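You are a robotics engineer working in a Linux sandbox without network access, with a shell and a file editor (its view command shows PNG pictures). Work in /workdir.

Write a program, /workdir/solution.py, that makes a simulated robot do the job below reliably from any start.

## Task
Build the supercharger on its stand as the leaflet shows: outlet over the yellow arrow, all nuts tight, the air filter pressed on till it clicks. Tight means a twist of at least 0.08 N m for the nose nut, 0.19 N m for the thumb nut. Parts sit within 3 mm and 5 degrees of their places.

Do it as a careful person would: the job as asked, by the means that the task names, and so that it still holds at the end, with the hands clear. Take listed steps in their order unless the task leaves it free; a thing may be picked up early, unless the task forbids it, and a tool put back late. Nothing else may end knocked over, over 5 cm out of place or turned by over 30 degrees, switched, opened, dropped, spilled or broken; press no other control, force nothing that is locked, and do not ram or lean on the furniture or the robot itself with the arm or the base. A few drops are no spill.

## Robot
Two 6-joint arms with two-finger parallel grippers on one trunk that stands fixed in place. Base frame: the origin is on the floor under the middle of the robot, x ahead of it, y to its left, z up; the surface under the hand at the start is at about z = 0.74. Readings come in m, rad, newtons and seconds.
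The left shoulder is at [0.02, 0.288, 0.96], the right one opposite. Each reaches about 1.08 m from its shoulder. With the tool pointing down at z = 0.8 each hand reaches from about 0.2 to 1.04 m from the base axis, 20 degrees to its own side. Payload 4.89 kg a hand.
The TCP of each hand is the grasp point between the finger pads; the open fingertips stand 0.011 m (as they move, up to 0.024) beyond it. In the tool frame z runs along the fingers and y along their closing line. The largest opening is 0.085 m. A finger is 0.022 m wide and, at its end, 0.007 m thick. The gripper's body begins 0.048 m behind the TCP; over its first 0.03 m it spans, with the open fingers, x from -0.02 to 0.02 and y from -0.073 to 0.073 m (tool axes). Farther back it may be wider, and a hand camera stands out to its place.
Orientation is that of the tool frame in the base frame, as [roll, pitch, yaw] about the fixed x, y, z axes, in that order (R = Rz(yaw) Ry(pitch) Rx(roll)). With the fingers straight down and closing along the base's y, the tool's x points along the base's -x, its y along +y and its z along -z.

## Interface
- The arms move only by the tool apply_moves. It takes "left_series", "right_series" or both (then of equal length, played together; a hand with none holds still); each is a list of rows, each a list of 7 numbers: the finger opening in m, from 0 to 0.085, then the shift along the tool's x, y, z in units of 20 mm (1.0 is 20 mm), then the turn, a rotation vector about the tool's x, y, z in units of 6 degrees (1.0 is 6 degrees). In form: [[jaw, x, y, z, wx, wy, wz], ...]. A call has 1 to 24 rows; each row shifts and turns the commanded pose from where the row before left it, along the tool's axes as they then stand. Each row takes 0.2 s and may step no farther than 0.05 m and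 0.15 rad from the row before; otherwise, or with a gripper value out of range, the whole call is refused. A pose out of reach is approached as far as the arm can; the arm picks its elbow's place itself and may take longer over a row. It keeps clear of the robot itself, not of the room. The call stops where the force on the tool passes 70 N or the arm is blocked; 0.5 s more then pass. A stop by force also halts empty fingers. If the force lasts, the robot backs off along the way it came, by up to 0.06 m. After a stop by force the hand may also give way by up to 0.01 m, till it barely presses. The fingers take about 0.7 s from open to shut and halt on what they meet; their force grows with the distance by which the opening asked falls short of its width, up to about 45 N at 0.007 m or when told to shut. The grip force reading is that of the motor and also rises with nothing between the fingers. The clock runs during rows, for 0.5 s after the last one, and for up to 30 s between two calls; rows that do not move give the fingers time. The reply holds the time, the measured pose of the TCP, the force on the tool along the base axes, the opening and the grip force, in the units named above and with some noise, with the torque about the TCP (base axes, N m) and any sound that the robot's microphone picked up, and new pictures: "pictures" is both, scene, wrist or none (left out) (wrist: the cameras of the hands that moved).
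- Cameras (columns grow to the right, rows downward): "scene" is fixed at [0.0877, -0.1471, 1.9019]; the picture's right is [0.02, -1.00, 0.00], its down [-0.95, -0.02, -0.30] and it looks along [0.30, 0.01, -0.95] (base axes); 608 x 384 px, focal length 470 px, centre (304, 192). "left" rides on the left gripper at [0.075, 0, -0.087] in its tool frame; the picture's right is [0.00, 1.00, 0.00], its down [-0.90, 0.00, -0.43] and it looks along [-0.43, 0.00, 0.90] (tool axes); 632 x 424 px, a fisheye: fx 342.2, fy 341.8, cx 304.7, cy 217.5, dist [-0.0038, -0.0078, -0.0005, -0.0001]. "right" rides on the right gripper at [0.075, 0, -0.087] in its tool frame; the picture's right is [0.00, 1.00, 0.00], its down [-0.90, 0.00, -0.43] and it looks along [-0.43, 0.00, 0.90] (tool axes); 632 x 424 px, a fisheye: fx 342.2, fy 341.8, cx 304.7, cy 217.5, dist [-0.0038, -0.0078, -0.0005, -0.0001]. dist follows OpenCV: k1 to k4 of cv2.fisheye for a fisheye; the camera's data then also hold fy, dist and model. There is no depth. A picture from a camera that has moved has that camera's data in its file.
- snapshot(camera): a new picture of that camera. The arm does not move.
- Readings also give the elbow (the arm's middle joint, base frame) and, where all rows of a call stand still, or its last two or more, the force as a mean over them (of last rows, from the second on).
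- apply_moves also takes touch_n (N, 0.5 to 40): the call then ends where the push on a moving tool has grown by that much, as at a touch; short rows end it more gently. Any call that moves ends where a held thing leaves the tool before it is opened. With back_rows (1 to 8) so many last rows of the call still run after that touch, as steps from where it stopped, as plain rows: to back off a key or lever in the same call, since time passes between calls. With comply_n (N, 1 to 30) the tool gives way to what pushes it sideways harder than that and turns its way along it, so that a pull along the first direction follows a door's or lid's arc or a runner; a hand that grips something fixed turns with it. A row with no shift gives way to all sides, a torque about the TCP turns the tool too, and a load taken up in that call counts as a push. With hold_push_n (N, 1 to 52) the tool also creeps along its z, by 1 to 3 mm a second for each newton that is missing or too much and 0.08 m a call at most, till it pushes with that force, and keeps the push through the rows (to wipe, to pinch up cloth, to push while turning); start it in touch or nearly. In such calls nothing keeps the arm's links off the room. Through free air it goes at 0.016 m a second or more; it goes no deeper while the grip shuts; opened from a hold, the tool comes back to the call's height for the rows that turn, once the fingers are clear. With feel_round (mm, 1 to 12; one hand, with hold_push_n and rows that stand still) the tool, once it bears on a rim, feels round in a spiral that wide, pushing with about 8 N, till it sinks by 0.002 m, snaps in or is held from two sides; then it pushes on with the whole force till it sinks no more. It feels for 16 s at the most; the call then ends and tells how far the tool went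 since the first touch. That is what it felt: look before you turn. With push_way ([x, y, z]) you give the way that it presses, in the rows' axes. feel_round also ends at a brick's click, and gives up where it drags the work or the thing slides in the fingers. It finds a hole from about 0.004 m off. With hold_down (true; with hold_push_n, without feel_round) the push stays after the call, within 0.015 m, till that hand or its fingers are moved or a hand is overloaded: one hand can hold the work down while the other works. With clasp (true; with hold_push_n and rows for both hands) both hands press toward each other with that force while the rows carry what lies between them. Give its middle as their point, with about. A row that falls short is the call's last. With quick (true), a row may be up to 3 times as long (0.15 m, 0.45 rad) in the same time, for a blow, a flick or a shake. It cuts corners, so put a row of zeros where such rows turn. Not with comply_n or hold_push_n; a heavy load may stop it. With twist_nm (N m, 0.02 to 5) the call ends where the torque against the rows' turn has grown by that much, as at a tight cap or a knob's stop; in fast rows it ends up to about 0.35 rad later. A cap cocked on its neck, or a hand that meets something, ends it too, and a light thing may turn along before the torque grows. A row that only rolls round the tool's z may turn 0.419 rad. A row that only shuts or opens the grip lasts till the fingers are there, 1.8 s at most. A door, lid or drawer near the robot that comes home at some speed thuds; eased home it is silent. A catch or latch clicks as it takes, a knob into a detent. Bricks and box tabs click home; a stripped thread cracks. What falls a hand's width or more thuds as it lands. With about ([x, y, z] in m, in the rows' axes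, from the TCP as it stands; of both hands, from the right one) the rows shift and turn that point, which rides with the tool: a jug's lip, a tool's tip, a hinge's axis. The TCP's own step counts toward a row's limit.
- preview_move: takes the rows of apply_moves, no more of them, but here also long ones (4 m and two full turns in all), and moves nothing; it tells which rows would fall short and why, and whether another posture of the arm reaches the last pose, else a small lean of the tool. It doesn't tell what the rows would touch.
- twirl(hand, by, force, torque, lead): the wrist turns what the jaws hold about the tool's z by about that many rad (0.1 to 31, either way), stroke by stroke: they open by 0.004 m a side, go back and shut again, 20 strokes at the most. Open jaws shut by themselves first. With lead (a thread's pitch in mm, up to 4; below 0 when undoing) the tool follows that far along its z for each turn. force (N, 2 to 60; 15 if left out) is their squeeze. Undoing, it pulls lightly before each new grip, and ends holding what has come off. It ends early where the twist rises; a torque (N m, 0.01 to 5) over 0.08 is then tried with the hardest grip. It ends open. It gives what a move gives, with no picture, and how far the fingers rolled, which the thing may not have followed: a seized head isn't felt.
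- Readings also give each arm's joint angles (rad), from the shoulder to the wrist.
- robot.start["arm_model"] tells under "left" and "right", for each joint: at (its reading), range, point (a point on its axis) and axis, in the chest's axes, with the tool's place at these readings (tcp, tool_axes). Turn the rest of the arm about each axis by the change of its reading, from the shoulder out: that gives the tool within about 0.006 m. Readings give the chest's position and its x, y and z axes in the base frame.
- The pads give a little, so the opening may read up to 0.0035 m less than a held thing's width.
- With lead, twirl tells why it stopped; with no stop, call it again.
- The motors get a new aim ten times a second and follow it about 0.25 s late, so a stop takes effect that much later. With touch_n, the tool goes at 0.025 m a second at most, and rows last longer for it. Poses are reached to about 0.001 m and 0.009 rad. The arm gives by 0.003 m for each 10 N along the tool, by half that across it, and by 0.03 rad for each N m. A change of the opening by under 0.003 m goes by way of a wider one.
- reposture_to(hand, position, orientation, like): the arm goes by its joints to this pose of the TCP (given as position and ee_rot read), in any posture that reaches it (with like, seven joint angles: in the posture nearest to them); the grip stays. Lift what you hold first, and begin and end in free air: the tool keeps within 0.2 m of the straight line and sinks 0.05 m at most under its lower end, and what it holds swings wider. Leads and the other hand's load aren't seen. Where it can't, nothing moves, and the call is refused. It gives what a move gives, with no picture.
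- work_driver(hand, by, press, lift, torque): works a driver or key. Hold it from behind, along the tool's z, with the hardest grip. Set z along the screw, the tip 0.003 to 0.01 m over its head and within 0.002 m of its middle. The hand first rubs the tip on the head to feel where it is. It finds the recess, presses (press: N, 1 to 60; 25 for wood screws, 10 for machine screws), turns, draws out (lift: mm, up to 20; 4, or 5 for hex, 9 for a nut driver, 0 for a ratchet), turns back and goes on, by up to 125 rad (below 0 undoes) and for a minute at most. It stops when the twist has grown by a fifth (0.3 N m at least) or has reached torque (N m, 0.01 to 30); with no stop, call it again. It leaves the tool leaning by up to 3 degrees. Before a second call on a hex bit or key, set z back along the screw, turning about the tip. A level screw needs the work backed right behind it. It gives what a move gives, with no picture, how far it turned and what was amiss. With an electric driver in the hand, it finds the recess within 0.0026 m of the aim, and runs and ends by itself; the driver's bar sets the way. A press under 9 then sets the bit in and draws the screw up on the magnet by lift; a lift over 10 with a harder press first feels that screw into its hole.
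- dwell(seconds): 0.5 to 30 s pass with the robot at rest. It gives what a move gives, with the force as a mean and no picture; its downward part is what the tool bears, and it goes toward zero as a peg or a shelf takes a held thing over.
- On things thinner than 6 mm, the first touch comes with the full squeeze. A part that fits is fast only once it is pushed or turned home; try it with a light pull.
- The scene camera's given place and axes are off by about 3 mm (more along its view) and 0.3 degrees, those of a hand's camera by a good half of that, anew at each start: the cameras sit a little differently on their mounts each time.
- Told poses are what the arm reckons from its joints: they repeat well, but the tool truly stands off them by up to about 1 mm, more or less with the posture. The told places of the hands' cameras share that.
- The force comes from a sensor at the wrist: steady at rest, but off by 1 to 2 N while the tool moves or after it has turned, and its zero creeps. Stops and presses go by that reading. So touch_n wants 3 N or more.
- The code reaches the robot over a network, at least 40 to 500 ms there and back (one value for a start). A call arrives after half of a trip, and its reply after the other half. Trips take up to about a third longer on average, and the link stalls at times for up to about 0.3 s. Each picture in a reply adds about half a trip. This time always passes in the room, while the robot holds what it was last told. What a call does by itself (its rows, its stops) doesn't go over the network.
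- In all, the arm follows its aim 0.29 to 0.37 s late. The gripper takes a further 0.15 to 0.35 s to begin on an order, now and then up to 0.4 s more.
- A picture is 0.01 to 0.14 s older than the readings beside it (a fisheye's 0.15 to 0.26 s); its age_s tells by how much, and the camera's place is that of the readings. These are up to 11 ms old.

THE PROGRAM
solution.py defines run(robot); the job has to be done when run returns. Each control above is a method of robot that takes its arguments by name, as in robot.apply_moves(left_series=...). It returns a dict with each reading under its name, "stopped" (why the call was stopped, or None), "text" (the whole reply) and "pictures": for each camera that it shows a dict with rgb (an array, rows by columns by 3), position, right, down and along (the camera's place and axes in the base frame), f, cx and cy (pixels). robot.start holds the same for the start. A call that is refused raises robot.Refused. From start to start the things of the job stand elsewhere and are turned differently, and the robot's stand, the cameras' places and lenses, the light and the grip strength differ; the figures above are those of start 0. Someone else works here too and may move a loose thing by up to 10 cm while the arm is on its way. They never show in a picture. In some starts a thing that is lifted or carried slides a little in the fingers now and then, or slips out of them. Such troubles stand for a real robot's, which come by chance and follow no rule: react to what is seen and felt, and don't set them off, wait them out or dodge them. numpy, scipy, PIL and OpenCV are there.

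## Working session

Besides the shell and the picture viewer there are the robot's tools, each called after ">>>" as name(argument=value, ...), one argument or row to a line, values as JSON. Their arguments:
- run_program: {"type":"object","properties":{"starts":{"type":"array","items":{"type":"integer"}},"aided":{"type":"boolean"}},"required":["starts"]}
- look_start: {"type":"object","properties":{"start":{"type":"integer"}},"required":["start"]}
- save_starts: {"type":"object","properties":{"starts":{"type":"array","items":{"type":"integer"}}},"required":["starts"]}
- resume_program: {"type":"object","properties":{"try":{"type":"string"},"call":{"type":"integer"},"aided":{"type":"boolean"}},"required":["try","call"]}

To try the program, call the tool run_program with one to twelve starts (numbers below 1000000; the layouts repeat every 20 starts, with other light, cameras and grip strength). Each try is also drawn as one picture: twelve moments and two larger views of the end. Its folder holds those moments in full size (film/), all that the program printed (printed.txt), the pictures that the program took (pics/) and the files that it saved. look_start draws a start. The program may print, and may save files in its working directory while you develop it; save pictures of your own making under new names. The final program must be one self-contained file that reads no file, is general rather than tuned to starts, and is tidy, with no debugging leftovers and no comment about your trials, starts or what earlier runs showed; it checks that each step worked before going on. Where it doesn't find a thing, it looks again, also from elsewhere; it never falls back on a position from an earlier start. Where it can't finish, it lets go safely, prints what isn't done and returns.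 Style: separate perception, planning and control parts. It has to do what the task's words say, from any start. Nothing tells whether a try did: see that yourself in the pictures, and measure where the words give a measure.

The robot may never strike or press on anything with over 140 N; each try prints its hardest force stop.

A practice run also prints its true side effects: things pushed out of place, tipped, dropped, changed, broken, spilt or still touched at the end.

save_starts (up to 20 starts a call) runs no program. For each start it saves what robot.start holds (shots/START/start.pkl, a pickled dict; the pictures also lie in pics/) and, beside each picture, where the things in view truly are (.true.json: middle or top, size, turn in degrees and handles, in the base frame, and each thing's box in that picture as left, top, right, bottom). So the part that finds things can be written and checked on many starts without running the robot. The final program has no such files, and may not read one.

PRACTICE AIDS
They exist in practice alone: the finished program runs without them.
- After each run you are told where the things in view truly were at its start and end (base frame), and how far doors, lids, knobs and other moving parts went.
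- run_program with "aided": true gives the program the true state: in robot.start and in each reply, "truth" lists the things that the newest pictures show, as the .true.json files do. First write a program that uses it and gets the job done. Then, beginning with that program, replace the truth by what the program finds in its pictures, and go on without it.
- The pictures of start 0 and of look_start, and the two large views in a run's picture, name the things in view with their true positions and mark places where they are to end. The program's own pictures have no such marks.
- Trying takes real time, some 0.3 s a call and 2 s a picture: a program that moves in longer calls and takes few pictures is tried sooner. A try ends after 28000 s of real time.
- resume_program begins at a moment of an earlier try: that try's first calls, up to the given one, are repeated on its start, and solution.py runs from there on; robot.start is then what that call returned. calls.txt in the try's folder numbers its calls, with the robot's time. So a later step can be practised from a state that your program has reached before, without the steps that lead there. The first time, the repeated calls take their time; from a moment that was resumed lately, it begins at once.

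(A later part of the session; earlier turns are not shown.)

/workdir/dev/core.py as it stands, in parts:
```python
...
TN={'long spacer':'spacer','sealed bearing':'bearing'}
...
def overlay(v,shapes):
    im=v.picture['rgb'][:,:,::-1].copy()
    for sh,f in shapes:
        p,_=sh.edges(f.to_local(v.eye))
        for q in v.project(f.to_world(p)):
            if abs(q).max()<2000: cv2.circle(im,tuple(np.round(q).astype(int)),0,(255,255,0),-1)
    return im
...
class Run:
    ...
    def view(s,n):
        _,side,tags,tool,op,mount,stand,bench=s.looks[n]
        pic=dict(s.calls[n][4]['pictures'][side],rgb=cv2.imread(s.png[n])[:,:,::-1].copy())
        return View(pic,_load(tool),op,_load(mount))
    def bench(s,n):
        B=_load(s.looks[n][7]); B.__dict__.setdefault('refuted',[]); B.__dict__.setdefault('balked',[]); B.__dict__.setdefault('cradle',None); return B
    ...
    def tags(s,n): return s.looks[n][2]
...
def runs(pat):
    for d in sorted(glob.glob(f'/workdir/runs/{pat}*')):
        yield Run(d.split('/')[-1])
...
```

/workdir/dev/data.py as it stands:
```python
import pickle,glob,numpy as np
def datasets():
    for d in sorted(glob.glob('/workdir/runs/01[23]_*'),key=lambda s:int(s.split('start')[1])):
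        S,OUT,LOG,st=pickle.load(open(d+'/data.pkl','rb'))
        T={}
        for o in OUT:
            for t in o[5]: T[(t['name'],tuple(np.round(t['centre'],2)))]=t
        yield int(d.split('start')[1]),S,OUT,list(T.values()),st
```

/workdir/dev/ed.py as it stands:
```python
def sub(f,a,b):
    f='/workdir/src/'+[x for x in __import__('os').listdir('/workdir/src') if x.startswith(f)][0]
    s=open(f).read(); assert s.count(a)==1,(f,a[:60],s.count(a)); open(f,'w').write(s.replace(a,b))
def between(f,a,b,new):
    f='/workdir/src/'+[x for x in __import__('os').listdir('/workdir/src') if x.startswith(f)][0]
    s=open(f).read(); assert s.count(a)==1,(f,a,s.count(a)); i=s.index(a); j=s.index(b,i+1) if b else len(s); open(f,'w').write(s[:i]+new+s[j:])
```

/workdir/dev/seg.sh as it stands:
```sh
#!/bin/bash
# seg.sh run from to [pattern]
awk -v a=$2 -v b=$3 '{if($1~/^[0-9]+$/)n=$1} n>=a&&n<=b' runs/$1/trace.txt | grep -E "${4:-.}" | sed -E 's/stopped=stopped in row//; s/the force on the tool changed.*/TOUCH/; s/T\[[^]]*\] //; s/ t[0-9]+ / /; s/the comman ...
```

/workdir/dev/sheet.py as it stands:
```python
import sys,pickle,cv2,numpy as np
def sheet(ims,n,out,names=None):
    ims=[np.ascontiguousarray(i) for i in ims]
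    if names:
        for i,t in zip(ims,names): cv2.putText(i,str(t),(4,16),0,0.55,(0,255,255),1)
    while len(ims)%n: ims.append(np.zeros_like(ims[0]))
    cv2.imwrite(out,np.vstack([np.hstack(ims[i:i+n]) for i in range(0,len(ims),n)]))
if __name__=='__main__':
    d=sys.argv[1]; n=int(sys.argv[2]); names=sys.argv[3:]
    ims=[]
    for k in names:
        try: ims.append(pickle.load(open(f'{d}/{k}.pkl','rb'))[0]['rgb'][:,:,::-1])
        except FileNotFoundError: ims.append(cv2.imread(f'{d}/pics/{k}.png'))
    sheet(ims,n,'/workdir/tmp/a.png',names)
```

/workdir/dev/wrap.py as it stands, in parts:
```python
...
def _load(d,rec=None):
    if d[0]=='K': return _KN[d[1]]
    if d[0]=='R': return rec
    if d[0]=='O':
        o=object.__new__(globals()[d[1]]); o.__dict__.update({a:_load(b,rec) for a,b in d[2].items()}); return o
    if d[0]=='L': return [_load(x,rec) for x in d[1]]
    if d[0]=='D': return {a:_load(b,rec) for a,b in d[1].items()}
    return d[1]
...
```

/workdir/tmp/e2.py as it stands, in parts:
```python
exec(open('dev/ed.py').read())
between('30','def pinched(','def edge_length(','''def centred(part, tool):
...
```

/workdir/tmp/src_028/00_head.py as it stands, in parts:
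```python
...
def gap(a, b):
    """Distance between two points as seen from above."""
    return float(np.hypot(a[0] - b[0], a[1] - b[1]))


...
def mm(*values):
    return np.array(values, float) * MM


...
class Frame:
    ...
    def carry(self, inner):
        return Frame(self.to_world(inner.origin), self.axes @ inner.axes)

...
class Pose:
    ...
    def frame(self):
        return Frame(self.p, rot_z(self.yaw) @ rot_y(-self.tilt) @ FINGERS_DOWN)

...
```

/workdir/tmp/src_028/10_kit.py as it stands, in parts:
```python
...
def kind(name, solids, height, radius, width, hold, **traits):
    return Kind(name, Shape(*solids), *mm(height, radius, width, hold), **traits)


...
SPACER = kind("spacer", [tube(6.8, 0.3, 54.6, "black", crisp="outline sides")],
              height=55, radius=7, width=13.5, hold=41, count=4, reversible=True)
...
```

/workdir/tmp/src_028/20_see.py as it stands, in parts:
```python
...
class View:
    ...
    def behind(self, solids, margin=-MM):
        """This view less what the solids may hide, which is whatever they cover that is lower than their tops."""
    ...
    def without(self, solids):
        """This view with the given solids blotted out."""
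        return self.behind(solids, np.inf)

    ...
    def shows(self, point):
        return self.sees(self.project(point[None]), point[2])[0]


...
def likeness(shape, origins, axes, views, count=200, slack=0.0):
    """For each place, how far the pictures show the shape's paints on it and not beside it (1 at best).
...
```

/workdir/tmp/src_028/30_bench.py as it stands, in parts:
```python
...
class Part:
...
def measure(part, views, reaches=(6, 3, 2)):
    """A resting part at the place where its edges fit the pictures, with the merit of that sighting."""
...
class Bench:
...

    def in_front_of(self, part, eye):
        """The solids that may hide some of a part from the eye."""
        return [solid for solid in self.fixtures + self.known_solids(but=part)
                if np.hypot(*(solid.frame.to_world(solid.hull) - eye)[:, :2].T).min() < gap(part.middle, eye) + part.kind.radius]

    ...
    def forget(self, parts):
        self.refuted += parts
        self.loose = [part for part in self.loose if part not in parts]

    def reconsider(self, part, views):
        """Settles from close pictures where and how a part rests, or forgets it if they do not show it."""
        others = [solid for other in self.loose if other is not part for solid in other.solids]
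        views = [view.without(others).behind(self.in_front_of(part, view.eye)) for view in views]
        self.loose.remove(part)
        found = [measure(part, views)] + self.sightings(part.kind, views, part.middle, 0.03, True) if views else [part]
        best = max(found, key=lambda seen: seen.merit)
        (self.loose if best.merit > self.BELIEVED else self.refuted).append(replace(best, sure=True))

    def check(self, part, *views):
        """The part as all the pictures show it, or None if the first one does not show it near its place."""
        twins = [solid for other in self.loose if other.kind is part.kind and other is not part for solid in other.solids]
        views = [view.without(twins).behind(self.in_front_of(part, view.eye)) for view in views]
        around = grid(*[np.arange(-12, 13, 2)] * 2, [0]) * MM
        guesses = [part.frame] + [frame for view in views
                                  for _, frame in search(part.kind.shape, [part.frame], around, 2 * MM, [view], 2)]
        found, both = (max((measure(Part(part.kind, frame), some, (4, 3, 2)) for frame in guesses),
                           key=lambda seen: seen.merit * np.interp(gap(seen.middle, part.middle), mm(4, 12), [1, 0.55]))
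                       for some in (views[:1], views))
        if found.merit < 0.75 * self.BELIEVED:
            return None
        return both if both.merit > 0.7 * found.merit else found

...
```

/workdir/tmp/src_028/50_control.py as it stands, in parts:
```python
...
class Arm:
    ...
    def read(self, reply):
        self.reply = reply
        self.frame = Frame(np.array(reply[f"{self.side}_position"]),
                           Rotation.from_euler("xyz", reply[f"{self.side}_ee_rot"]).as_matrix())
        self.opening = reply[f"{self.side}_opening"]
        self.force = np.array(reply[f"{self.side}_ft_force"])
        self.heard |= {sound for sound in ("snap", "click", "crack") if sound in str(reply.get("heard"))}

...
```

View /workdir/tmp/a.png

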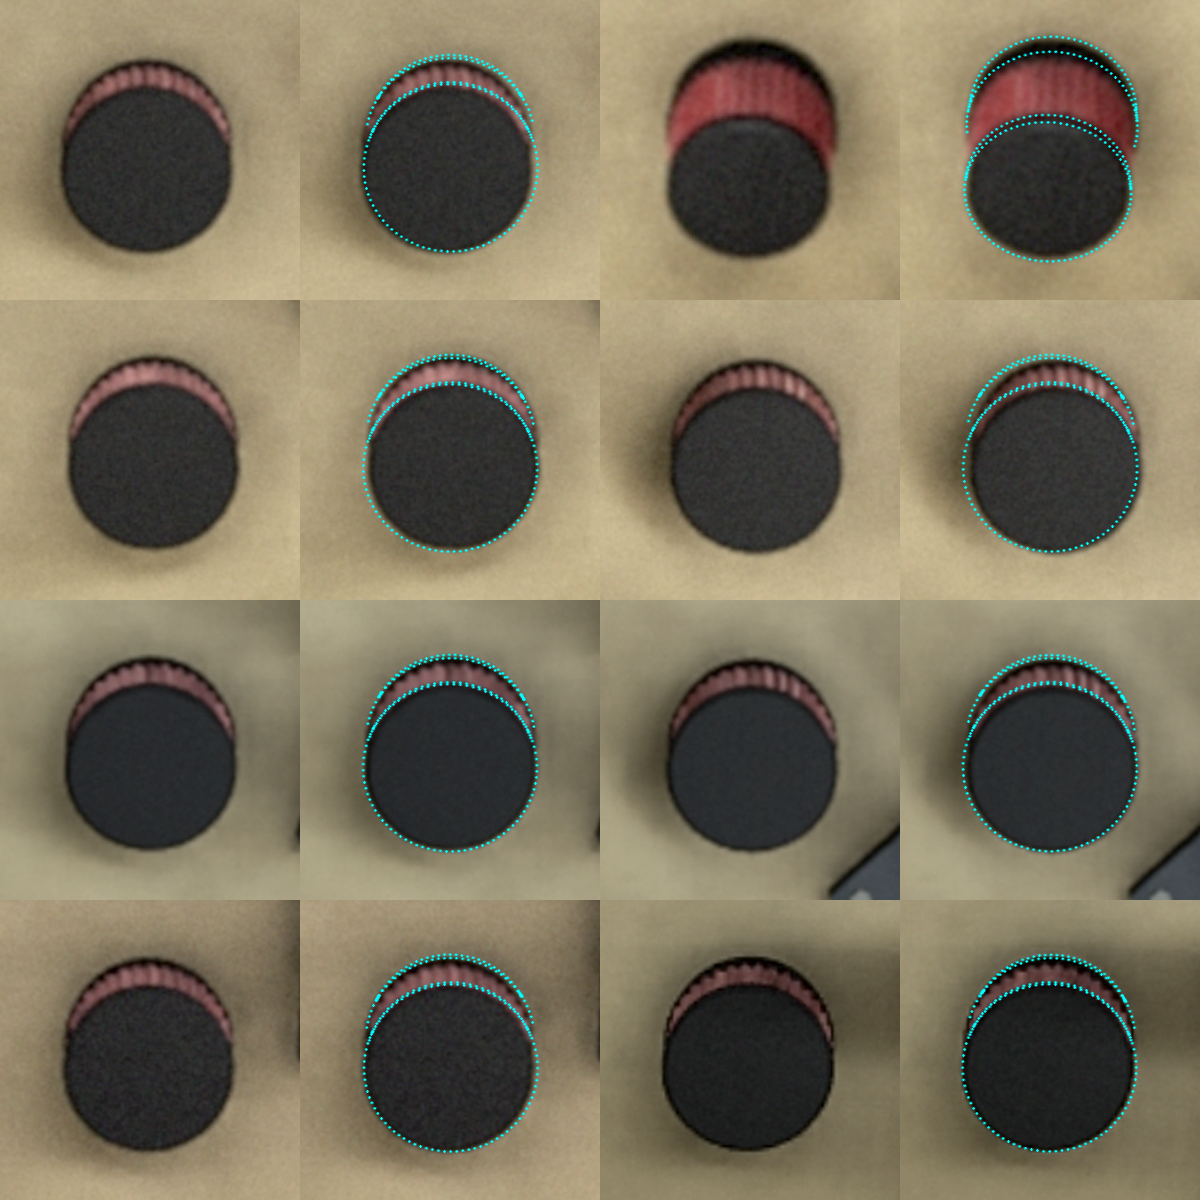

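```bash
cd /workdir; sed -n 1,135p src/20_see.py
```

```text
# ======================================================================
# Perception
# ======================================================================

GLANCE = 8      # so few points are tried at each place in the first pass of a search


def ramp(x, zero, one):
    return np.clip((x - zero) / (one - zero), 0, 1)


def paint_maps(rgb):
    """How well each pixel fits each paint, judged against the colour of the bench top."""
    rgb = cv2.GaussianBlur(rgb.astype(np.float32), (0, 0), 0.7)
    log = np.log(rgb + 8)
    redness, yellowness, light = log[..., 0] - log[..., 1], log[..., 1] - log[..., 2], log.max(-1)
    bench = (redness > 0.02) & (redness < 0.35) & (yellowness > 0.12) & (yellowness < 0.6) & (light > np.log(70))
    if not bench.any():
        bench[:] = True
    r, y, v = (channel - np.median(channel[bench]) for channel in (redness, yellowness, light))
    glare = 0.6 * ramp(rgb[..., 0], 225, 250) * ramp(y, -0.25, -0.12)
    neutral = ramp(y, -0.07, -0.15) * ramp(y, -0.6, -0.45) * ramp(abs(r + 0.1), 0.25, 0.15)
    return {
        "bench": ramp(np.hypot(r, y), 0.1, 0.06) * ramp(v, -0.9, -0.6),
        "black": ramp(v, -1.0, -2.1) * ramp(r, 0.5, 0.3),
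        "dark": ramp(v, -0.7, -1.7) * ramp(r, 0.5, 0.3),
        "slate": neutral * ramp(v, 0.15, -0.1) * ramp(v, -1.6, -1.3),
        "grey": neutral * ramp(v, -1.1, -0.6),
        "red": ramp(r, 0.35, 0.6) * ramp(y - 0.3 * r, -0.15, -0.3),
        "copper": np.maximum(ramp(r, 0.08, 0.25) * ramp(y - 0.3 * r, -0.4, -0.25) * ramp(y - r, 0.35, 0.1), glare),
        "rose": ramp(r - 0.42 * y, 0.03, 0.09) * ramp(y - 0.4 * r, 0.0, -0.08) * ramp(v, -0.5, -0.2) * ramp(r, 1, 0.7),
        "gold": np.maximum(ramp(y, 0.15, 0.35) * ramp(y - r, 0.0, 0.2) * ramp(r, -0.3, -0.15), glare),
        "green": ramp(r, -0.25, -0.45) * ramp(y, -0.25, -0.1),
        "blue": ramp(y, -0.5, -0.7) * ramp(r, -0.2, -0.4),
        "purple": ramp(y, -0.4, -0.7) * ramp(r, -0.05, 0.1)}


def told_camera(picture):
    return Frame(np.array(picture["position"]), np.array([picture[k] for k in ("right", "down", "along")]).T)


class View:
    """One picture with its camera; a hand's picture also knows the hand that is in it."""

    def __init__(self, picture, tool=None, opening=None, mount=Frame()):
        self.picture, self.tool = picture, tool
        self.camera = told_camera(picture).carry(mount)
        self.paints = {name: (255 * image).astype(np.uint8) for name, image in paint_maps(picture["rgb"]).items()}
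        self.tones = cv2.GaussianBlur((picture["rgb"].astype(np.float32) / 255) ** 1.2, (0, 0), 0.8)
        self.sight = np.full(picture["rgb"].shape[:2], 2, np.float32)      # how far down from the eye each pixel sees
        if tool:
            self.sight[-20:] = 0
            self.sight = self.without(fingers(round(opening / MM)).placed(tool)).sight

    @property
    def eye(self):
        return self.camera.origin

    def project(self, points, camera=None):
        q = (camera or self.camera).to_local(points)
        lens = self.picture
        if lens.get("model") == "fisheye":
            off_axis = np.hypot(q[..., 0], q[..., 1]) + 1e-12
            angle = np.arctan2(off_axis, q[..., 2])
            scale = angle * np.polyval([*lens["dist"][::-1], 1], np.minimum(angle, 1.5) ** 2) / off_axis
        else:
            scale = 1 / np.maximum(q[..., 2], 1e-6)
        centre = [lens["cx"] - 0.5, lens["cy"] - 0.5]
        return q[..., :2] * scale[..., None] * [lens["f"], lens.get("fy", lens["f"])] + centre

    @staticmethod
    def sample(image, pixels):
        """The image between its pixels, and zero outside it."""
        table = pixels.reshape(-1, pixels.shape[-2], 2).astype(np.float32)
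        values = np.concatenate([cv2.remap(image, table[i:i + 30000], None, cv2.INTER_LINEAR)
                                 for i in range(0, len(table), 30000)])
        return values.reshape(pixels.shape[:-1] + image.shape[2:])

    def paint(self, name, pixels):
        return self.sample(self.paints[name], pixels) / 255

    def remounted(self, mount):
        view = copy(self)
        view.camera = told_camera(self.picture).carry(mount)
        return view

    def behind(self, solids, margin=-MM):
        """This view less what the solids may hide, which is whatever they cover that is lower than their tops."""
        sight = np.full_like(self.sight, 2)
        for hull in sorted((solid.frame.to_world(solid.hull) for solid in solids), key=lambda hull: hull[:, 2].max()):
            outline = cv2.convexHull(self.project(hull).astype(np.int32))
            cv2.fillConvexPoly(sight, outline, max(0, self.eye[2] - hull[:, 2].max() - margin))
        view = copy(self)
        view.sight = np.minimum(self.sight, cv2.erode(sight, np.ones((7, 7))))
        return view

    def without(self, solids):
        """This view with the given solids blotted out."""
        return self.behind(solids, np.inf)

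    def frames(self, points):
        """Which points lie within the picture's borders."""
        pixels = self.project(points)
        return ((pixels > 0) & (pixels < self.sight.shape[::-1])).all(-1)

    def sees(self, pixels, heights):
        return self.sample(self.sight, pixels) > self.eye[2] - heights

    def shows(self, point):
        return self.sees(self.project(point[None]), point[2])[0]


@lru_cache(maxsize=None)
def swatches(shape, slack):
    """For each paint, points on the shape; and points just beside it. All come with their normals.

    A second word after a paint marks a feature that is judged by itself. Bare steel is not judged.
    """
    extent = max(np.ptp(solid.bounds, axis=0).max() for solid in shape.solids)
    step = max(extent / 60, 0.8 * MM)
    skin, skin_normals, paints = shape.shell(step)
    halo, halo_normals, _ = shape.shell(1.5 * step, 3.5 * MM + extent / 50 + slack)
    shuffled = np.random.default_rng(0).permutation
    patches = {}
    for paint in sorted(set(paints) - {"steel"}):
        chosen = shuffled(np.flatnonzero(paints == paint))
        patches[paint] = skin[chosen], skin_normals[chosen]
    corners = np.vstack([solid.frame.to_world(solid.hull) for solid in shape.solids])
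    chosen = shuffled(np.flatnonzero((halo_normals @ corners.T).max(1) < (halo_normals * halo).sum(1) + extent / 20))
    return patches, (halo[chosen], halo_normals[chosen])


def likeness(shape, origins, axes, views, count=200, slack=0.0):
    """For each place, how far the pictures show the shape's paints on it and not beside it (1 at best).
```

```bash
cd /workdir; cat > tmp/mer.py <<'E'
exec(open('dev/core.py').read())
import collections
acc=collections.defaultdict(list)
for pat in sys.argv[1:]:
  for R in runs(pat):
    for n in sorted(R.looks):
        tg=R.tags(n)
        stage='app' if tg[2]=='approach' else 'hov' if tg[1]=='pick' and n not in R.grips else None
        if not stage: continue
        nx=[m for m in sorted(R.grips) if m>n and R.tags(m)[1]=='pick']
        if not nx or nx[0]-n>14: continue
        k,g0,_=R.grips[nx[0]]; f=_load(R.looks[nx[0]][3]).carry(g0); v=R.view(n); B=R.bench(n)
        p=min((p for p in B.loose if p.kind is k),key=lambda p:gap(p.frame.origin,f.origin),default=None)
        if not p or gap(p.frame.origin,f.origin)>.006: continue
        v=v.behind(B.in_front_of(p,v.eye)); m=measure(Part(k,f),[v],(4,3,2)); col=likeness(k.shape,m.frame.origin[None],m.frame.axes,[v])[0]
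        acc[k.name,stage].append((m.merit,col,m.merit/max(col,1e-6),R.name[2:],n))
for k,a in sorted(acc.items()):
    a.sort(); x=np.array([r[:3] for r in a]); print(k[0][:10].ljust(10),k[1],len(a),'merit min %.2f med %.2f | col min %.2f | sup min %.2f med %.2f'%(x[0,0],np.median(x[:,0]),x[:,1].min(),x[:,2].min(),np.median(x[:,2])),*a[0][3:])
E
python3 tmp/mer.py 025 028
```

```text
air filter app 10 merit min 0.13 med 0.16 | col min 0.14 | sup min 0.91 med 0.97 8_start3 926
air filter hov 10 merit min 0.30 med 0.42 | col min 0.39 | sup min 0.67 med 0.80 8_start19 1026
back plate app 12 merit min 0.67 med 0.70 | col min 0.96 | sup min 0.68 med 0.72 8_start3 357
back plate hov 12 merit min 0.57 med 0.64 | col min 0.87 | sup min 0.64 med 0.71 8_start9 230
bearing    app 12 merit min 0.14 med 0.35 | col min 0.22 | sup min 0.58 med 0.80 8_start17 351
bearing    hov 12 merit min 0.25 med 0.33 | col min 0.30 | sup min 0.83 med 0.89 8_start5 369
compressor app 12 merit min 0.79 med 0.82 | col min 0.79 | sup min 1.00 med 1.00 5_start13 337
compressor hov 12 merit min 0.62 med 0.69 | col min 0.69 | sup min 0.82 med 0.91 8_start8 416
cooling ja app 13 merit min 0.45 med 0.51 | col min 0.47 | sup min 0.93 med 0.95 8_start8 142
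cooling ja hov 13 merit min 0.38 med 0.46 | col min 0.44 | sup min 0.86 med 0.89 8_start17 188
nose nut   app 11 merit min 0.67 med 0.74 | col min 0.76 | sup min 0.86 med 0.88 5_start9 355
nose nut   hov 11 merit min 0.68 med 0.85 | col min 0.79 | sup min 0.86 med 0.95 8_start3 490
outlet cou app 9 merit min 0.62 med 0.71 | col min 0.71 | sup min 0.87 med 0.95 8_start17 860
outlet cou hov 9 merit min 0.65 med 0.71 | col min 0.79 | sup min 0.77 med 0.86 8_start17 864
rotor      app 13 merit min 0.00 med 0.42 | col min 0.00 | sup min 0.00 med 0.86 5_start1 67
rotor      hov 13 merit min 0.20 med 0.50 | col min 0.36 | sup min 0.54 med 0.88 5_start1 71
seal ring  app 11 merit min 0.74 med 0.77 | col min 0.94 | sup min 0.78 med 0.82 8_start3 405
seal ring  hov 11 merit min 0.60 med 0.62 | col min 0.85 | sup min 0.70 med 0.72 8_start17 382
shaft coll app 11 merit min 0.62 med 0.68 | col min 0.89 | sup min 0.68 med 0.74 8_start3 432
shaft coll hov 11 merit min 0.72 med 0.80 | col min 0.91 | sup min 0.75 med 0.82 5_start13 315
spacer     app 58 merit min 0.05 med 0.87 | col min 0.30 | sup min 0.16 med 1.00 5_start1 41
spacer     hov 58 merit min 0.34 med 0.89 | col min 0.34 | sup min 0.76 med 1.00 8_start19 45
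stator     app 13 merit min 0.32 med 0.37 | col min 0.38 | sup min 0.80 med 0.87 5_start36 70
stator     hov 13 merit min 0.23 med 0.33 | col min 0.35 | sup min 0.66 med 0.72 8_start1 99
thumb nut  app 40 merit min 0.80 med 0.85 | col min 0.92 | sup min 0.86 med 0.91 8_start8 551
thumb nut  hov 40 merit min 0.63 med 0.77 | col min 0.88 | sup min 0.70 med 0.83 8_start5 714
volute     app 11 merit min 0.48 med 0.51 | col min 0.61 | sup min 0.75 med 0.79 8_start1 451
volute     hov 11 merit min 0.23 med 0.44 | col min 0.29 | sup min 0.73 med 0.79 8_start3 562
```

```bash
cd /workdir; sed -n 135,165p src/20_see.py; grep -n "^BEARING\|^STATOR\|^JACKET" -A4 src/10_kit.py; cat > tmp/neg.py <<'E'
exec(open('dev/core.py').read())
import re
ims=[]
for pat in sys.argv[1:]:
  for R in runs(pat):
    n=0
    for l in open(R.d+'/trace.txt'):
        w=l.split()
        if w[0].isdigit(): n=int(w[0])
        m=re.match(r'\s+check (.*) False',l)
        if not m or n not in R.looks: continue
        k=KN[m[1]]; v=R.view(n); B=R.bench(n)
        for p in [p for p in B.loose if p.kind is k and v.shows(p.middle)]:
            if B.check(p,v): continue
            vv=v.behind(B.in_front_of(p,v.eye)); q=measure(p,[vv],(4,3,2)); col=likeness(k.shape,q.frame.origin[None],q.frame.axes,[vv])[0]
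            T=[t for t in R.calls[n][4].get('truth',[]) if TN.get(t['name'],t['name'])==k.name]
            d=min([gap(t['centre'],p.middle) for t in T],default=9)
            print(R.name[1:],n,R.tags(n)[1][:4],k.name,'true off %.0f'%(d*1e3),'merit %.2f col %.2f sup %.2f moved %.1f'%(q.merit,col,q.merit/max(col,1e-3),gap(q.middle,p.middle)*1e3))
E
python3 tmp/neg.py 028
```

```text
    """For each place, how far the pictures show the shape's paints on it and not beside it (1 at best).

    With slack, a place that is off by about that much still does well. Glossy black faces
    that are seen aslant mirror what is round them, so they count for little.
    """
    patches, halo = swatches(shape, slack)

    def mean_paint(points, normals, paints, weigh, unseen):
        points, normals = points @ axes.T, normals @ axes.T
        total, weight = np.zeros((len(paints), len(origins))), np.zeros(len(origins))
        for view in views:
            near = view.frames(origins + points.mean(0))
            if near.any():
                placed = origins[near, None] + points
                pixels = view.project(placed)
                share = weigh(unit(view.eye - origins[near] - points.mean(0)) @ normals.T)
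                share *= view.sees(pixels, placed[..., 2]) / (share.sum(1, keepdims=True) + 1e-9)
                share *= share.sum(1, keepdims=True)
                weight[near] += share.sum(1)
                total[:, near] += [(share * (view.paint(paint.split()[0], pixels) - unseen)).sum(1) for paint in paints]
        return unseen + total / np.maximum(weight, min(0.15 * len(views), 0.6))

    contrast = np.vstack([mean_paint(points[:count], normals[:count], [paint],
                                     lambda facing: facing.clip(0) ** (3 if paint == "black" else 1), 0)
                          for paint, (points, normals) in patches.items()])
    if count > GLANCE and "bench" not in patches:
        contrast -= mean_paint(halo[0][:2 * count], halo[1][:2 * count], list(patches),
                               lambda facing: np.exp(-(facing / 0.25) ** 2), 1)
    contrast = contrast.clip(0)
    return contrast.mean(0) if slack else (contrast.mean(0) + contrast.min(0)) / 2

61:STATOR = kind("stator", [
62-    tube(22.6, 0, 5, "copper", bore=13, crisp="foot"), tube(23.8, 5, 45, "dark", crisp="sides"),
63-    tube(23, 45, 50, "copper", bore=13, crisp="top")],
64-    height=50, radius=24, width=48, hold=38, reversible=True)
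65:JACKET = kind("cooling jacket", [tube(28.9, 0.5, 57.5, "red", bore=24.5)],
66-              height=58, radius=29, width=58, hold=48, reversible=True)
67-SPACER = kind("spacer", [tube(6.8, 0.3, 54.6, "black", crisp="outline sides")],
68-              height=55, radius=7, width=13.5, hold=41, count=4, reversible=True)
69-PLATE = kind("back plate", [
--
74:BEARING = kind("bearing", [
75-    tube(13, 0.3, 11.5, "steel", bore=5.3), tube(13, 11, 11.6, "grey", bore=11, crisp=""),
76-    tube(11, 11, 12, "rose", bore=7.6, crisp="top")],
77-    height=12, radius=13, width=26, hold=6, reversible=True)
78-SEAL = kind("seal ring", [tube(29, 0, 16, "green", bore=20)],
28_start1 260 look back plate true off 83 merit 0.00 col 0.00 sup 0.00 moved 2.0
28_start1 819 look air filter true off 9000 merit 0.10 col 0.10 sup 0.98 moved 0.1
28_start1 835 look air filter true off 9000 merit 0.12 col 0.12 sup 0.98 moved 0.9
28_start17 889 look air filter true off 9000 merit 0.11 col 0.11 sup 0.98 moved 1.5
28_start17 905 look air filter true off 9000 merit 0.10 col 0.10 sup 0.97 moved 1.1
28_start17 921 look air filter true off 9000 merit 0.11 col 0.11 sup 0.98 moved 2.1
28_start17 937 look air filter true off 9000 merit 0.10 col 0.11 sup 0.97 moved 0.3
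28_start19 812 look air filter true off 9000 merit 0.09 col 0.09 sup 0.97 moved 0.4
28_start3 279 pick spacer true off 44 merit 0.00 col 0.00 sup 0.00 moved 1.0
28_start3 552 look volute true off 90 merit 0.00 col 0.02 sup 0.20 moved 0.9
28_start3 910 look air filter true off 9000 merit 0.11 col 0.11 sup 0.97 moved 0.8
28_start5 90 look cooling jacket true off 1 merit 0.09 col 0.18 sup 0.51 moved 1.6
28_start5 114 look spacer true off 182 merit 0.00 col 0.00 sup 0.00 moved 0.0
28_start5 141 look spacer true off 182 merit 0.00 col 0.00 sup 0.00 moved 0.0
28_start5 218 look spacer true off 178 merit 0.00 col 0.00 sup 0.00 moved 0.0
28_start5 710 look thumb nut true off 68 merit 0.05 col 0.06 sup 0.93 moved 2.2
28_start8 338 pick seal ring true off 78 merit 0.00 col 0.00 sup 0.00 moved 1.4
```

```bash
cd /workdir; cat > tmp/e3.py <<'E'
exec(open('dev/ed.py').read())
sub('30','''        if found.merit < 0.75 * self.BELIEVED:
''','''        if found.merit < self.BELIEVED * np.interp(gap(found.middle, part.middle), mm(3, 6), [0.25, 0.75]):
''')
E
python3 tmp/e3.py; dev/seg.sh 028_start3 272 335 'check|plan|PRINT|look<' | cut -c1-130; cat > tmp/t.py <<'E'
exec(open('dev/core.py').read())
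R=Run('028_start3'); ims=[]
for n in sorted(R.looks):
    if 274<n<336:
        B=R.bench(n); ps=[p for p in B.loose if p.kind is SPACER]; T=[(t['centre'],t['tilt']) for t in R.calls[n][4]['truth'] if t['name']=='long spacer' and t['centre'][2]<.785]
        print(n,[((p.middle*1e3).round(),p.frame.axes[:,2].round(1),round(p.merit,2)) for p in ps],T)
for n in (279,293,303,329):
    n=max(m for m in R.looks if m<=n); B=R.bench(n); ims.append(overlay(R.view(n),[(p.kind.shape,p.frame) for p in B.loose if p.kind is SPACER]))
cv2.imwrite('tmp/a.png',np.vstack([np.hstack(ims[:2]),np.hstack(ims[2:])]))
E
rm -f tmp/a.png; python3 tmp/t.py
```

```text
 plan spacer right yaw 45 tilt -45 > yaw -15 tilt -45
275 look<look_at<approach
 check spacer True 0.36 moved 3.2 [ 29.4 -36.5 -15.5]
 plan spacer right yaw 45 tilt -45 > yaw -15 tilt -45
279 look<pick<transfer
 check spacer False 0.29 moved 0.0 [ 27.2 -34.2 -15.5]
 PRINT spacer: it is no longer where it was
284 look<look_at<look_round
286 look<look_at<look_round
 plan spacer right yaw 90 tilt -24 > yaw -15 tilt -24
289 look<look_at<approach
 check spacer True 0.12 moved 18.5 [ 15.1 14.7 -15.5]
 plan spacer right yaw 90 tilt -24 > yaw -15 tilt -24
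293 look<pick<transfer
 check spacer True 0.27 moved 17.4 [ 12.7 -8.6 -15.5]
 PRINT spacer: there is too little room for the fingers
299 look<look_at<look_round
303 look<look_at<look_round
 PRINT spacer: it offers no hold
308 look<look_at<look_round
310 look<look_at<look_round
313 look<look_at<look_round
315 look<look_at<look_round
 PRINT spacer: it offers no hold
320 look<look_at<look_round
322 look<look_at<look_round
325 look<look_at<look_round
327 look<look_at<look_round
 plan spacer right yaw -15 tilt 0 > yaw 30 tilt 0
331 look<look_at<approach
 check outlet coupler True 0.64 moved 0.8 [ 0.5 -0.1 0.5]
 check volute True 0.68 moved 0.4 [-12.6 6.7 -0. ]
 check thumb nut True 0.90 moved 0.6 [133.6 73.1 0.5]
 check thumb nut True 0.77 moved 1.0 [ 1.2 -0.4 0.5]
 check spacer True 0.87 moved 0.3 [ 1.5 -0.9 0.5]
 check nose nut True 0.76 moved 1.1 [ 1.8 0.3 -0. ]
 plan spacer right yaw -15 tilt 0 > yaw 30 tilt 0
335 look<pick<transfer
 check spacer True 0.88 moved 0.3 [ 1.5 -0.8 0.5]
275 [(array([567., -63., 777.]), array([0., 0., 1.]), np.float64(0.29))] [([0.469, -0.35, 0.767], 0)]
279 [(array([567., -63., 777.]), array([0., 0., 1.]), np.float64(0.29))] [([0.469, -0.35, 0.767], 0)]
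284 [(array([567., -63., 777.]), array([0., 0., 1.]), np.float64(0.29))] [([0.469, -0.35, 0.767], 0)]
286 [(array([567., -63., 777.]), array([0., 0., 1.]), np.float64(0.29))] [([0.469, -0.35, 0.767], 0)]
289 [(array([540., -25., 777.]), array([0., 0., 1.]), np.float64(0.77))] [([0.469, -0.35, 0.767], 0)]
293 [(array([540., -25., 777.]), array([0., 0., 1.]), np.float64(0.77))] [([0.469, -0.35, 0.767], 0)]
299 [(array([553., -38., 777.]), array([0., 0., 1.]), np.float64(0.77))] [([0.469, -0.35, 0.767], 0)]
303 [(array([553., -38., 777.]), array([0., 0., 1.]), np.float64(0.77))] [([0.469, -0.35, 0.767], 0)]
308 [] [([0.469, -0.35, 0.767], 0)]
310 [] [([0.469, -0.35, 0.767], 0)]
313 [(array([ 577., -138.,  777.]), array([0., 0., 1.]), np.float64(0.46))] [([0.469, -0.35, 0.767], 0)]
315 [(array([ 577., -138.,  777.]), array([0., 0., 1.]), np.float64(0.46))] [([0.469, -0.35, 0.767], 0)]
320 [] [([0.469, -0.35, 0.767], 0)]
322 [] [([0.469, -0.35, 0.767], 0)]
325 [(array([ 471., -352.,  767.]), array([0., 0., 1.]), np.float64(0.85))] [([0.469, -0.35, 0.767], 0)]
327 [(array([ 471., -352.,  767.]), array([0., 0., 1.]), np.float64(0.85))] [([0.469, -0.35, 0.767], 0)]
331 [(array([ 471., -351.,  767.]), array([0., 0., 1.]), np.float64(0.93))] [([0.469, -0.35, 0.767], 0)]
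335 [(array([ 471., -351.,  767.]), array([0., 0., 1.]), np.float64(0.93))] [([0.469, -0.35, 0.767], 0)]
```

View /workdir/tmp/a.png

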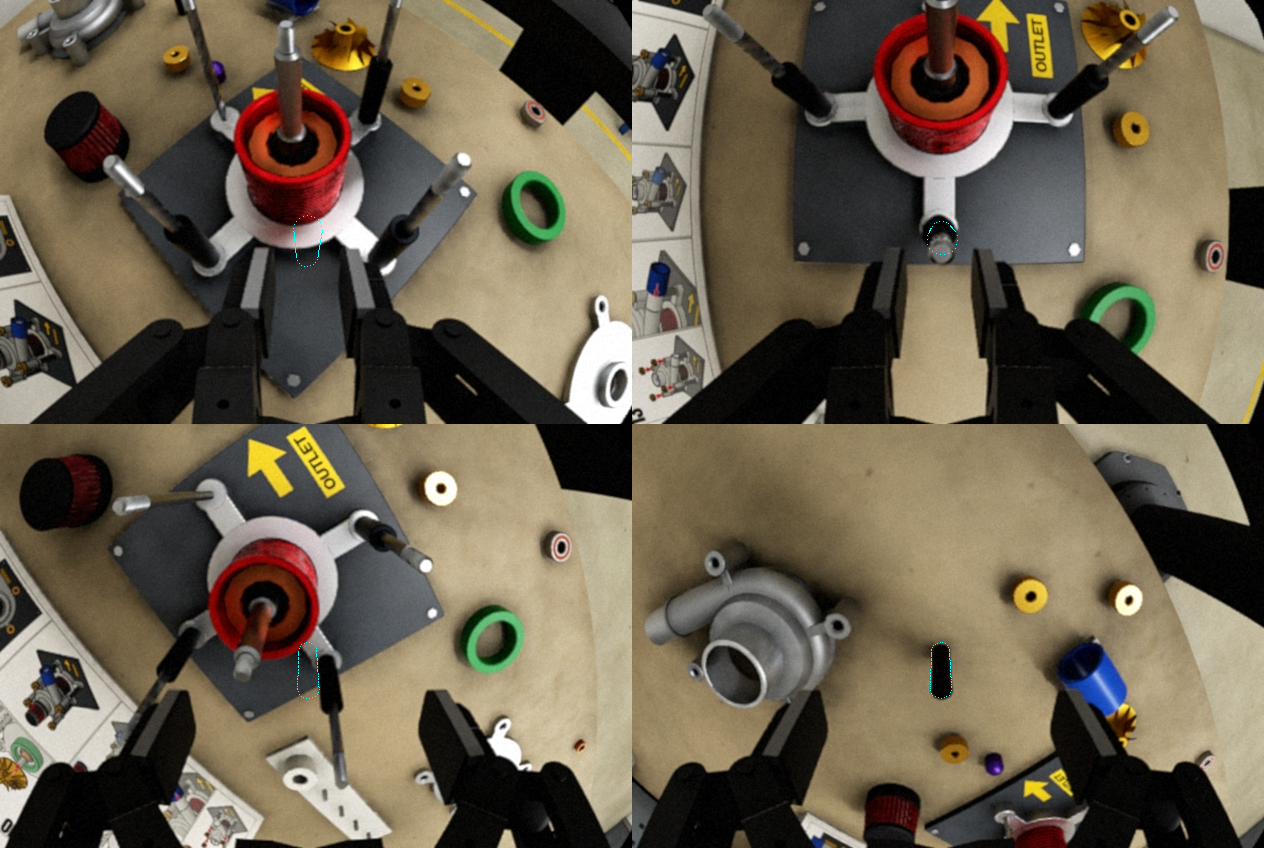

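```bash
cd /workdir; cat > tmp/t.py <<'E'
exec(open('dev/core.py').read())
R=Run(sys.argv[1]); K=KN[sys.argv[2]]; last=None
for n in sorted(R.looks):
    if n>int(sys.argv[3]): break
    B=R.bench(n); s=str([((p.middle*1e3).round().astype(int).tolist(),round(float(p.merit),2)) for p in B.loose if p.kind is K])
    if s!=last: print(n,R.tags(n)[1:3],s)
    last=s
E
cp tmp/t.py tmp/hist.py; python3 tmp/hist.py 028_start3 spacer 280; dev/seg.sh 028_start3 28 125 'check spacer|plan|PRINT|==' | cut -c1-150
```

```text
8 ['look_at', 'look_over_half'] []
41 ['look_at', 'approach'] [([774, 227, 767], 0.75), ([493, -117, 777], 0.66), ([677, -5, 767], 0.62), ([572, -60, 777], 0.59)]
49 ['pick', 'transfer'] [([774, 227, 767], 0.75), ([493, -117, 777], 0.66), ([677, -5, 767], 0.62), ([573, -60, 777], 0.59)]
54 ['check_grip', 'carry'] [([774, 227, 767], 0.75), ([493, -117, 777], 0.66), ([677, -5, 767], 0.62)]
67 ['look_at', 'look_round'] [([774, 227, 767], 0.75), ([493, -117, 777], 0.66), ([677, -5, 767], 0.62), ([692, -389, 767], 0.88)]
73 ['look_at', 'approach'] [([774, 227, 767], 0.75), ([493, -117, 777], 0.66), ([677, -5, 767], 0.62), ([691, -389, 767], 0.91)]
82 ['pick', 'transfer'] [([774, 227, 767], 0.75), ([494, -117, 777], 0.66), ([677, -5, 767], 0.62), ([691, -389, 767], 0.91)]
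87 ['check_grip', 'carry'] [([774, 227, 767], 0.75), ([677, -5, 767], 0.62), ([691, -389, 767], 0.91)]
187 ['look_at', 'look_round'] [([774, 227, 767], 0.75), ([677, -5, 767], 0.62), ([691, -389, 767], 0.91), ([552, -28, 777], 0.36)]
193 ['look_at', 'approach'] [([774, 227, 767], 0.75), ([677, -5, 767], 0.62), ([691, -389, 767], 0.91), ([567, -63, 777], 0.29)]
207 ['check_grip', 'carry'] [([774, 227, 767], 0.75), ([677, -5, 767], 0.62), ([567, -63, 777], 0.29)]
231 ['pick', 'transfer'] [([773, 228, 767], 0.75), ([677, -5, 767], 0.62), ([567, -63, 777], 0.29)]
235 ['check_grip', 'carry'] [([677, -5, 767], 0.62), ([567, -63, 777], 0.29)]
257 ['pick', 'transfer'] [([676, -6, 767], 0.62), ([567, -63, 777], 0.29)]
261 ['check_grip', 'carry'] [([567, -63, 777], 0.29)]
== done 0 call 35 real 160 rot100 rin74 nut68 cou66 pla63 vol58 whe71 jac60 fil49 sta47 nut85 nut81 nut80 nut65 bea54 col47 spa74 spa66 spa61 spa58
 plan spacer right yaw 0 tilt 0 > yaw -0 tilt 0
 check spacer True 0.68 moved 0.6 [1.4 0.3 0.5]
 check spacer True 0.74 moved 0.5 [1.6 0.2 0.5]
 plan spacer right yaw 0 tilt 0 > yaw -0 tilt 0
 check spacer True 0.63 moved 0.5 [ 1.7 -0.3 0.5]
 plan spacer right yaw -15 tilt -8 > yaw -15 tilt -8
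 check spacer True 0.80 moved 0.7 [1.5 0.4 0.5]
 plan spacer right yaw -15 tilt -8 > yaw -15 tilt -8
 check spacer True 0.69 moved 0.8 [1.6 0.5 0.5]
== cleared call 92
 plan rotor left yaw -15 tilt 0 > yaw -30 tilt 0
 check spacer True 0.92 moved 1.1 [ 0.1 -0.8 0.5]
 plan rotor left yaw -15 tilt 0 > yaw -30 tilt 0
== done 1 call 123 real 388 rotor truth-seat [-0.3 0.1 0. ] tilt 0
 plan stator left yaw 0 tilt 0 > yaw -45 tilt 0
```

```bash
cd /workdir; cat > tmp/e3.py <<'E'
exec(open('dev/ed.py').read())
sub('30','''        self.loose = [part for part in self.loose if part not in parts]''','''        self.loose[:] = [part for part in self.loose if part not in parts]''')
sub('30','''        others = [solid for other in self.loose if other is not part for solid in other.solids]
''','''        others = self.twins(part) + [solid for other in self.loose if other is not part for solid in other.solids]
''')
sub('30','''        twins = [solid for other in self.loose if other.kind is part.kind and other is not part for solid in other.solids]
        views = [view.without(twins).behind(''','''        views = [view.without(self.twins(part)).behind(''')
sub('30','''    def in_front_of(''','''    def twins(self, part):
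        """The solids of the other parts of its kind."""
        return [solid for other in self.loose + self.seated if other.kind is part.kind and other is not part
                for solid in other.solids]

    def in_front_of(''')
E
python3 tmp/e3.py; cat > tmp/tw.py <<'E'
exec(open('dev/core.py').read())
R=Run(sys.argv[1]); a,b=int(sys.argv[2]),int(sys.argv[3]); line=''
for n,name,tags,k,r in R.log:
    if a<=n<=b and 'tighten' in tags:
        s='left' if 'left_series' in k else 'right'
        if tags[0]=='stroke': line+=' %d/%.1f'%(r[s+'_ft_torque'][2]*1e3,r[s+'_opening']*1e3)
        else: line+=' [%d: %d o%.1f F%.0f z%.1f]'%(n,r[s+'_ft_torque'][2]*1e3,r[s+'_opening']*1e3,r[s+'_finger_force'],r[s+'_position'][2]*1e3)
    elif line: print(line); line=''
E
python3 tmp/tw.py 028_start9 450 700; echo; python3 tmp/tw.py 028_start1 450 800; for d in runs/028*; do echo $(basename $d) $(grep twist $d/trace.txt | awk '{print $2}'); done
```

```text
 [516: -20 o33.3 F0 z891.0] [517: -40 o24.8 F19 z891.2] 30/24.5 40/24.5 100/24.5 130/24.0 150/24.0 170/24.0 170/24.5 180/24.5 170/24.5 200/24.5 180/24.5 180/24.5 150/24.8 160/24.8 130/24.8 160/24.8 130/24.8 120/24.8 110/24.8 110/24.8 80/24.8 90/24.8 70/24.8 20/24.5 90/24.5 120/24.0 160/24.0 150/24.0 200/24.5 250/24.5 [548: 10 o32.5 F0 z891.0]
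 [607: -10 o33.3 F0 z890.2] [608: 0 o24.5 F19 z890.3] 100/24.0 130/24.0 190/24.0 130/24.0 150/24.0 170/24.0 170/24.0 190/24.5 140/24.5 190/24.5 220/24.5 220/24.5 160/24.5 140/24.8 160/24.8 130/24.8 110/24.8 120/24.8 100/24.8 -10/24.8 90/24.8 70/24.8 60/24.8 30/24.5 60/24.5 100/24.5 120/24.0 190/24.0 200/24.5 220/24.5 [639: 30 o33.3 F0 z889.8]
 [644: 0 o32.8 F0 z890.5] [645: 10 o24.8 F21 z890.8] 120/24.8 90/24.8 90/24.8 90/24.8 80/24.8 80/24.8 50/24.5 50/24.5 110/24.5 160/24.0 180/24.0 240/24.5 220/24.5 210/24.5 170/24.5 170/24.8 160/24.8 140/24.8 130/24.8 120/24.8 100/24.8 120/24.8 70/24.8 60/24.8 80/24.8 -30/24.5 80/24.5 110/24.5 160/24.0 200/24.0 [676: -20 o33.3 F0 z890.4]
 [681: 0 o32.8 F0 z890.7] [682: 20 o24.8 F21 z891.1] 160/24.8 160/24.8 140/24.8 130/24.8 80/24.8 80/24.8 40/24.8 60/24.8 40/24.5 60/24.5 110/24.5 170/24.0 170/24.0 190/24.5 240/24.5 150/24.5 160/24.8 190/24.8

 [534: -20 o33.3 F0 z887.7] [535: -50 o24.4 F24 z888.2] 70/24.4 70/24.4 40/24.4 140/24.1 180/24.1 190/24.1 220/24.1 210/24.4 210/24.4 250/24.4 260/24.4 280/24.4 [548: -30 o33.3 F0 z888.0]
 [606: 0 o33.3 F0 z887.6] [607: -10 o24.4 F24 z887.7] 120/24.4 160/24.1 90/24.1 150/24.1 180/24.1 210/24.1 230/24.1 250/24.1 260/24.1 270/24.1 260/24.4 360/24.4 [620: 0 o33.3 F0 z887.5]
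 [684: 0 o32.7 F0 z890.9] [685: 50 o24.8 F26 z890.9] 160/24.8 140/24.8 140/24.8 140/24.8 80/24.8 120/24.8 80/24.4 80/24.4 130/24.4 160/24.1 210/24.1 250/24.1 260/24.1 200/24.4 290/24.4 [701: 10 o33.3 F0 z890.2]
 [760: 30 o32.7 F0 z890.5] [761: 60 o24.4 F25 z890.7] 270/24.4 250/24.4 260/24.4 250/24.8 220/24.8 240/24.8 230/24.8 220/24.8 230/24.8 200/24.8 170/24.8 160/24.8 130/24.8 120/24.8 90/24.4 90/24.4 150/24.4 180/24.1 210/24.1 280/24.1 300/24.4 310/24.4 [784: 0 o33.3 F0 z890.2]
028_start1 0.16 0.30 0.36 0.28 0.28
028_start17 0.15 0.26 0.27 0.27 0.31
028_start19 0.19 0.31 0.26 0.28 0.29
028_start3 0.18 0.29 0.29 0.30 0.30
028_start4 0.16 0.29 0.28 0.32 0.29
028_start5 0.21 0.27 0.32 0.30 0.31
028_start8 0.17 0.30 0.26 0.25 0.28
028_start9 0.17 0.24 0.18 0.23 0.23 0.22 0.21 0.25 0.19 0.22 0.19 0.19 0.20 0.23 0.25
```

```bash
cd /workdir; cat > tmp/t.py <<'E'
exec(open('dev/core.py').read())
import collections
for d in ('028_start9','028_start1'):
    R=Run(d); out=[]
    for n,name,tags,k,r in R.log:
        if tags[:2]==['set_jaws','shut_on'] and tags[2]=='pick' or tags[:2]==['set_jaws','shut_on'] and n<620:
            s='left' if 'left_series' in k else 'right'; nx=R.calls[n+3][4]
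            out.append('%.0f:%.0f/%.0f'%(r[s+'_opening']*1e3,r[s+'_finger_force'],nx.get(s+'_finger_force',-1)))
    print(d,*out)
R=Run('028_start9')
print([ (r['right_finger_force'],r['right_ft_force']) for n,name,tags,k,r in R.log if 517<=n<=530])
print(R.calls[520][4]['text'])
E
python3 tmp/t.py; grep -n "twirl" -r runs/0{07,08,10,19}*/printed.txt | head -20 | cut -c1-400; grep -n "^THUMB_NUT\|^NOSE_NUT" -A4 src/10_kit.py
```

```text
028_start9 10:22/24 47:20/20 58:21/21 14:21/20 14:20/21 14:23/23 14:23/23 40:21/21 26:20/19 58:20/20 16:20/19 60:23/23 18:22/21 18:23/23 52:21/20 25:20/20 25:19/19 24:19/19 24:19/18 25:20/21 25:20/21 41:22/22 53:18/19
028_start1 14:26/26 10:30/30 48:28/28 57:25/25 14:27/26 14:27/28 14:30/28 14:29/28 40:28/28 26:27/27 57:30/30 17:26/27 60:28/29 18:29/28 18:30/0 52:28/28 24:25/25 24:24/24 24:25/26 24:24/30 25:27/27 24:25/25 41:29/29 53:26/25
[(19.0, [0.8, -2.3, 0.7]), (19.1, [0.2, -0.6, -0.1]), (18.8, [-0.2, -0.1, -0.3]), (18.9, [-0.2, -0.2, -0.2]), (18.8, [0.1, -0.1, -0.7]), (18.3, [-0.2, 0.2, -0.4]), (19.1, [-0.2, -0.4, 0.0]), (19.2, [0.8, -0.5, 0.3]), (18.8, [-0.1, 0.0, 0.5]), (18.0, [-0.3, -0.2, 1.0]), (18.9, [0.9, 0.3, 0.2]), (18.8, [0.5, 0.4, 0.0]), (18.8, [0.2, 0.4, 0.0]), (19.3, [-0.2, 0.4, -0.3])]
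time_s: 792.9
left_position: [0.4009, 0.5003, 1.1184]
left_ee_rot: [3.14, 0.003, -3.14]
left_ft_force: [-0.1, 0.2, 0.0]
left_ft_torque: [-0.03, -0.02, -0.01]
left_opening: 0.0295
left_finger_force: 0.1
left_joint angles: [-0.625, -0.41, 0.0, 1.955, 1.548, 1.569, -0.623]
left_elbow: [-0.0732, 0.3149, 1.3499]
right_position: [0.6109, -0.0503, 0.8912]
right_ee_rot: [-3.138, 0.0, -2.665]
right_ft_force: [-0.2, -0.2, -0.2]
right_ft_torque: [0.06, -0.01, 0.1]
right_opening: 0.0245
right_finger_force: 18.9
right_joint angles: [0.389, 0.518, 0.0, 1.576, 2.094, 1.574, -0.087]
right_elbow: [0.2519, -0.3339, 1.3291]
right joints allow a turn about the tool's z of: [3.142, -2.967]
chest position: [0.0, -0.0001, 0.9601]
chest axes: [[1.0, 0.0, 0.0], [0.0, 1.0, 0.0], [0.0, 0.0, 1.0]]
86:NOSE_NUT = kind("nose nut", [
87-    tube(8.5, 0, 10.8, "purple", crisp="sides foot"), Ball(8.9 * MM, "purple", Frame(mm(0, 0, 10.8)))],
88-    height=20, radius=9, width=17.2, hold=3, tapers=True)
89-VOLUTE = kind("volute", [
90-    tube(54, 0, 30, "steel", crisp=""), tube(38, 30, 44, "grey", bore=22.5, crisp=""),
--
97:THUMB_NUT = kind("thumb nut", [tube(6.2, 0, 5.5, "gold", crisp="sides foot"), tube(12.2, 5.5, 16.8, "gold", bore=3.2)],
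98-                 height=17, radius=12.5, width=24.8, hold=4, count=4)
99-COUPLER = kind("outlet coupler", [tube(20.5, 0, 46, "blue", bore=16.5)],
100-               height=46, radius=20.5, width=40.7, hold=10, reversible=True)
101-FILTER = kind("air filter", [
```

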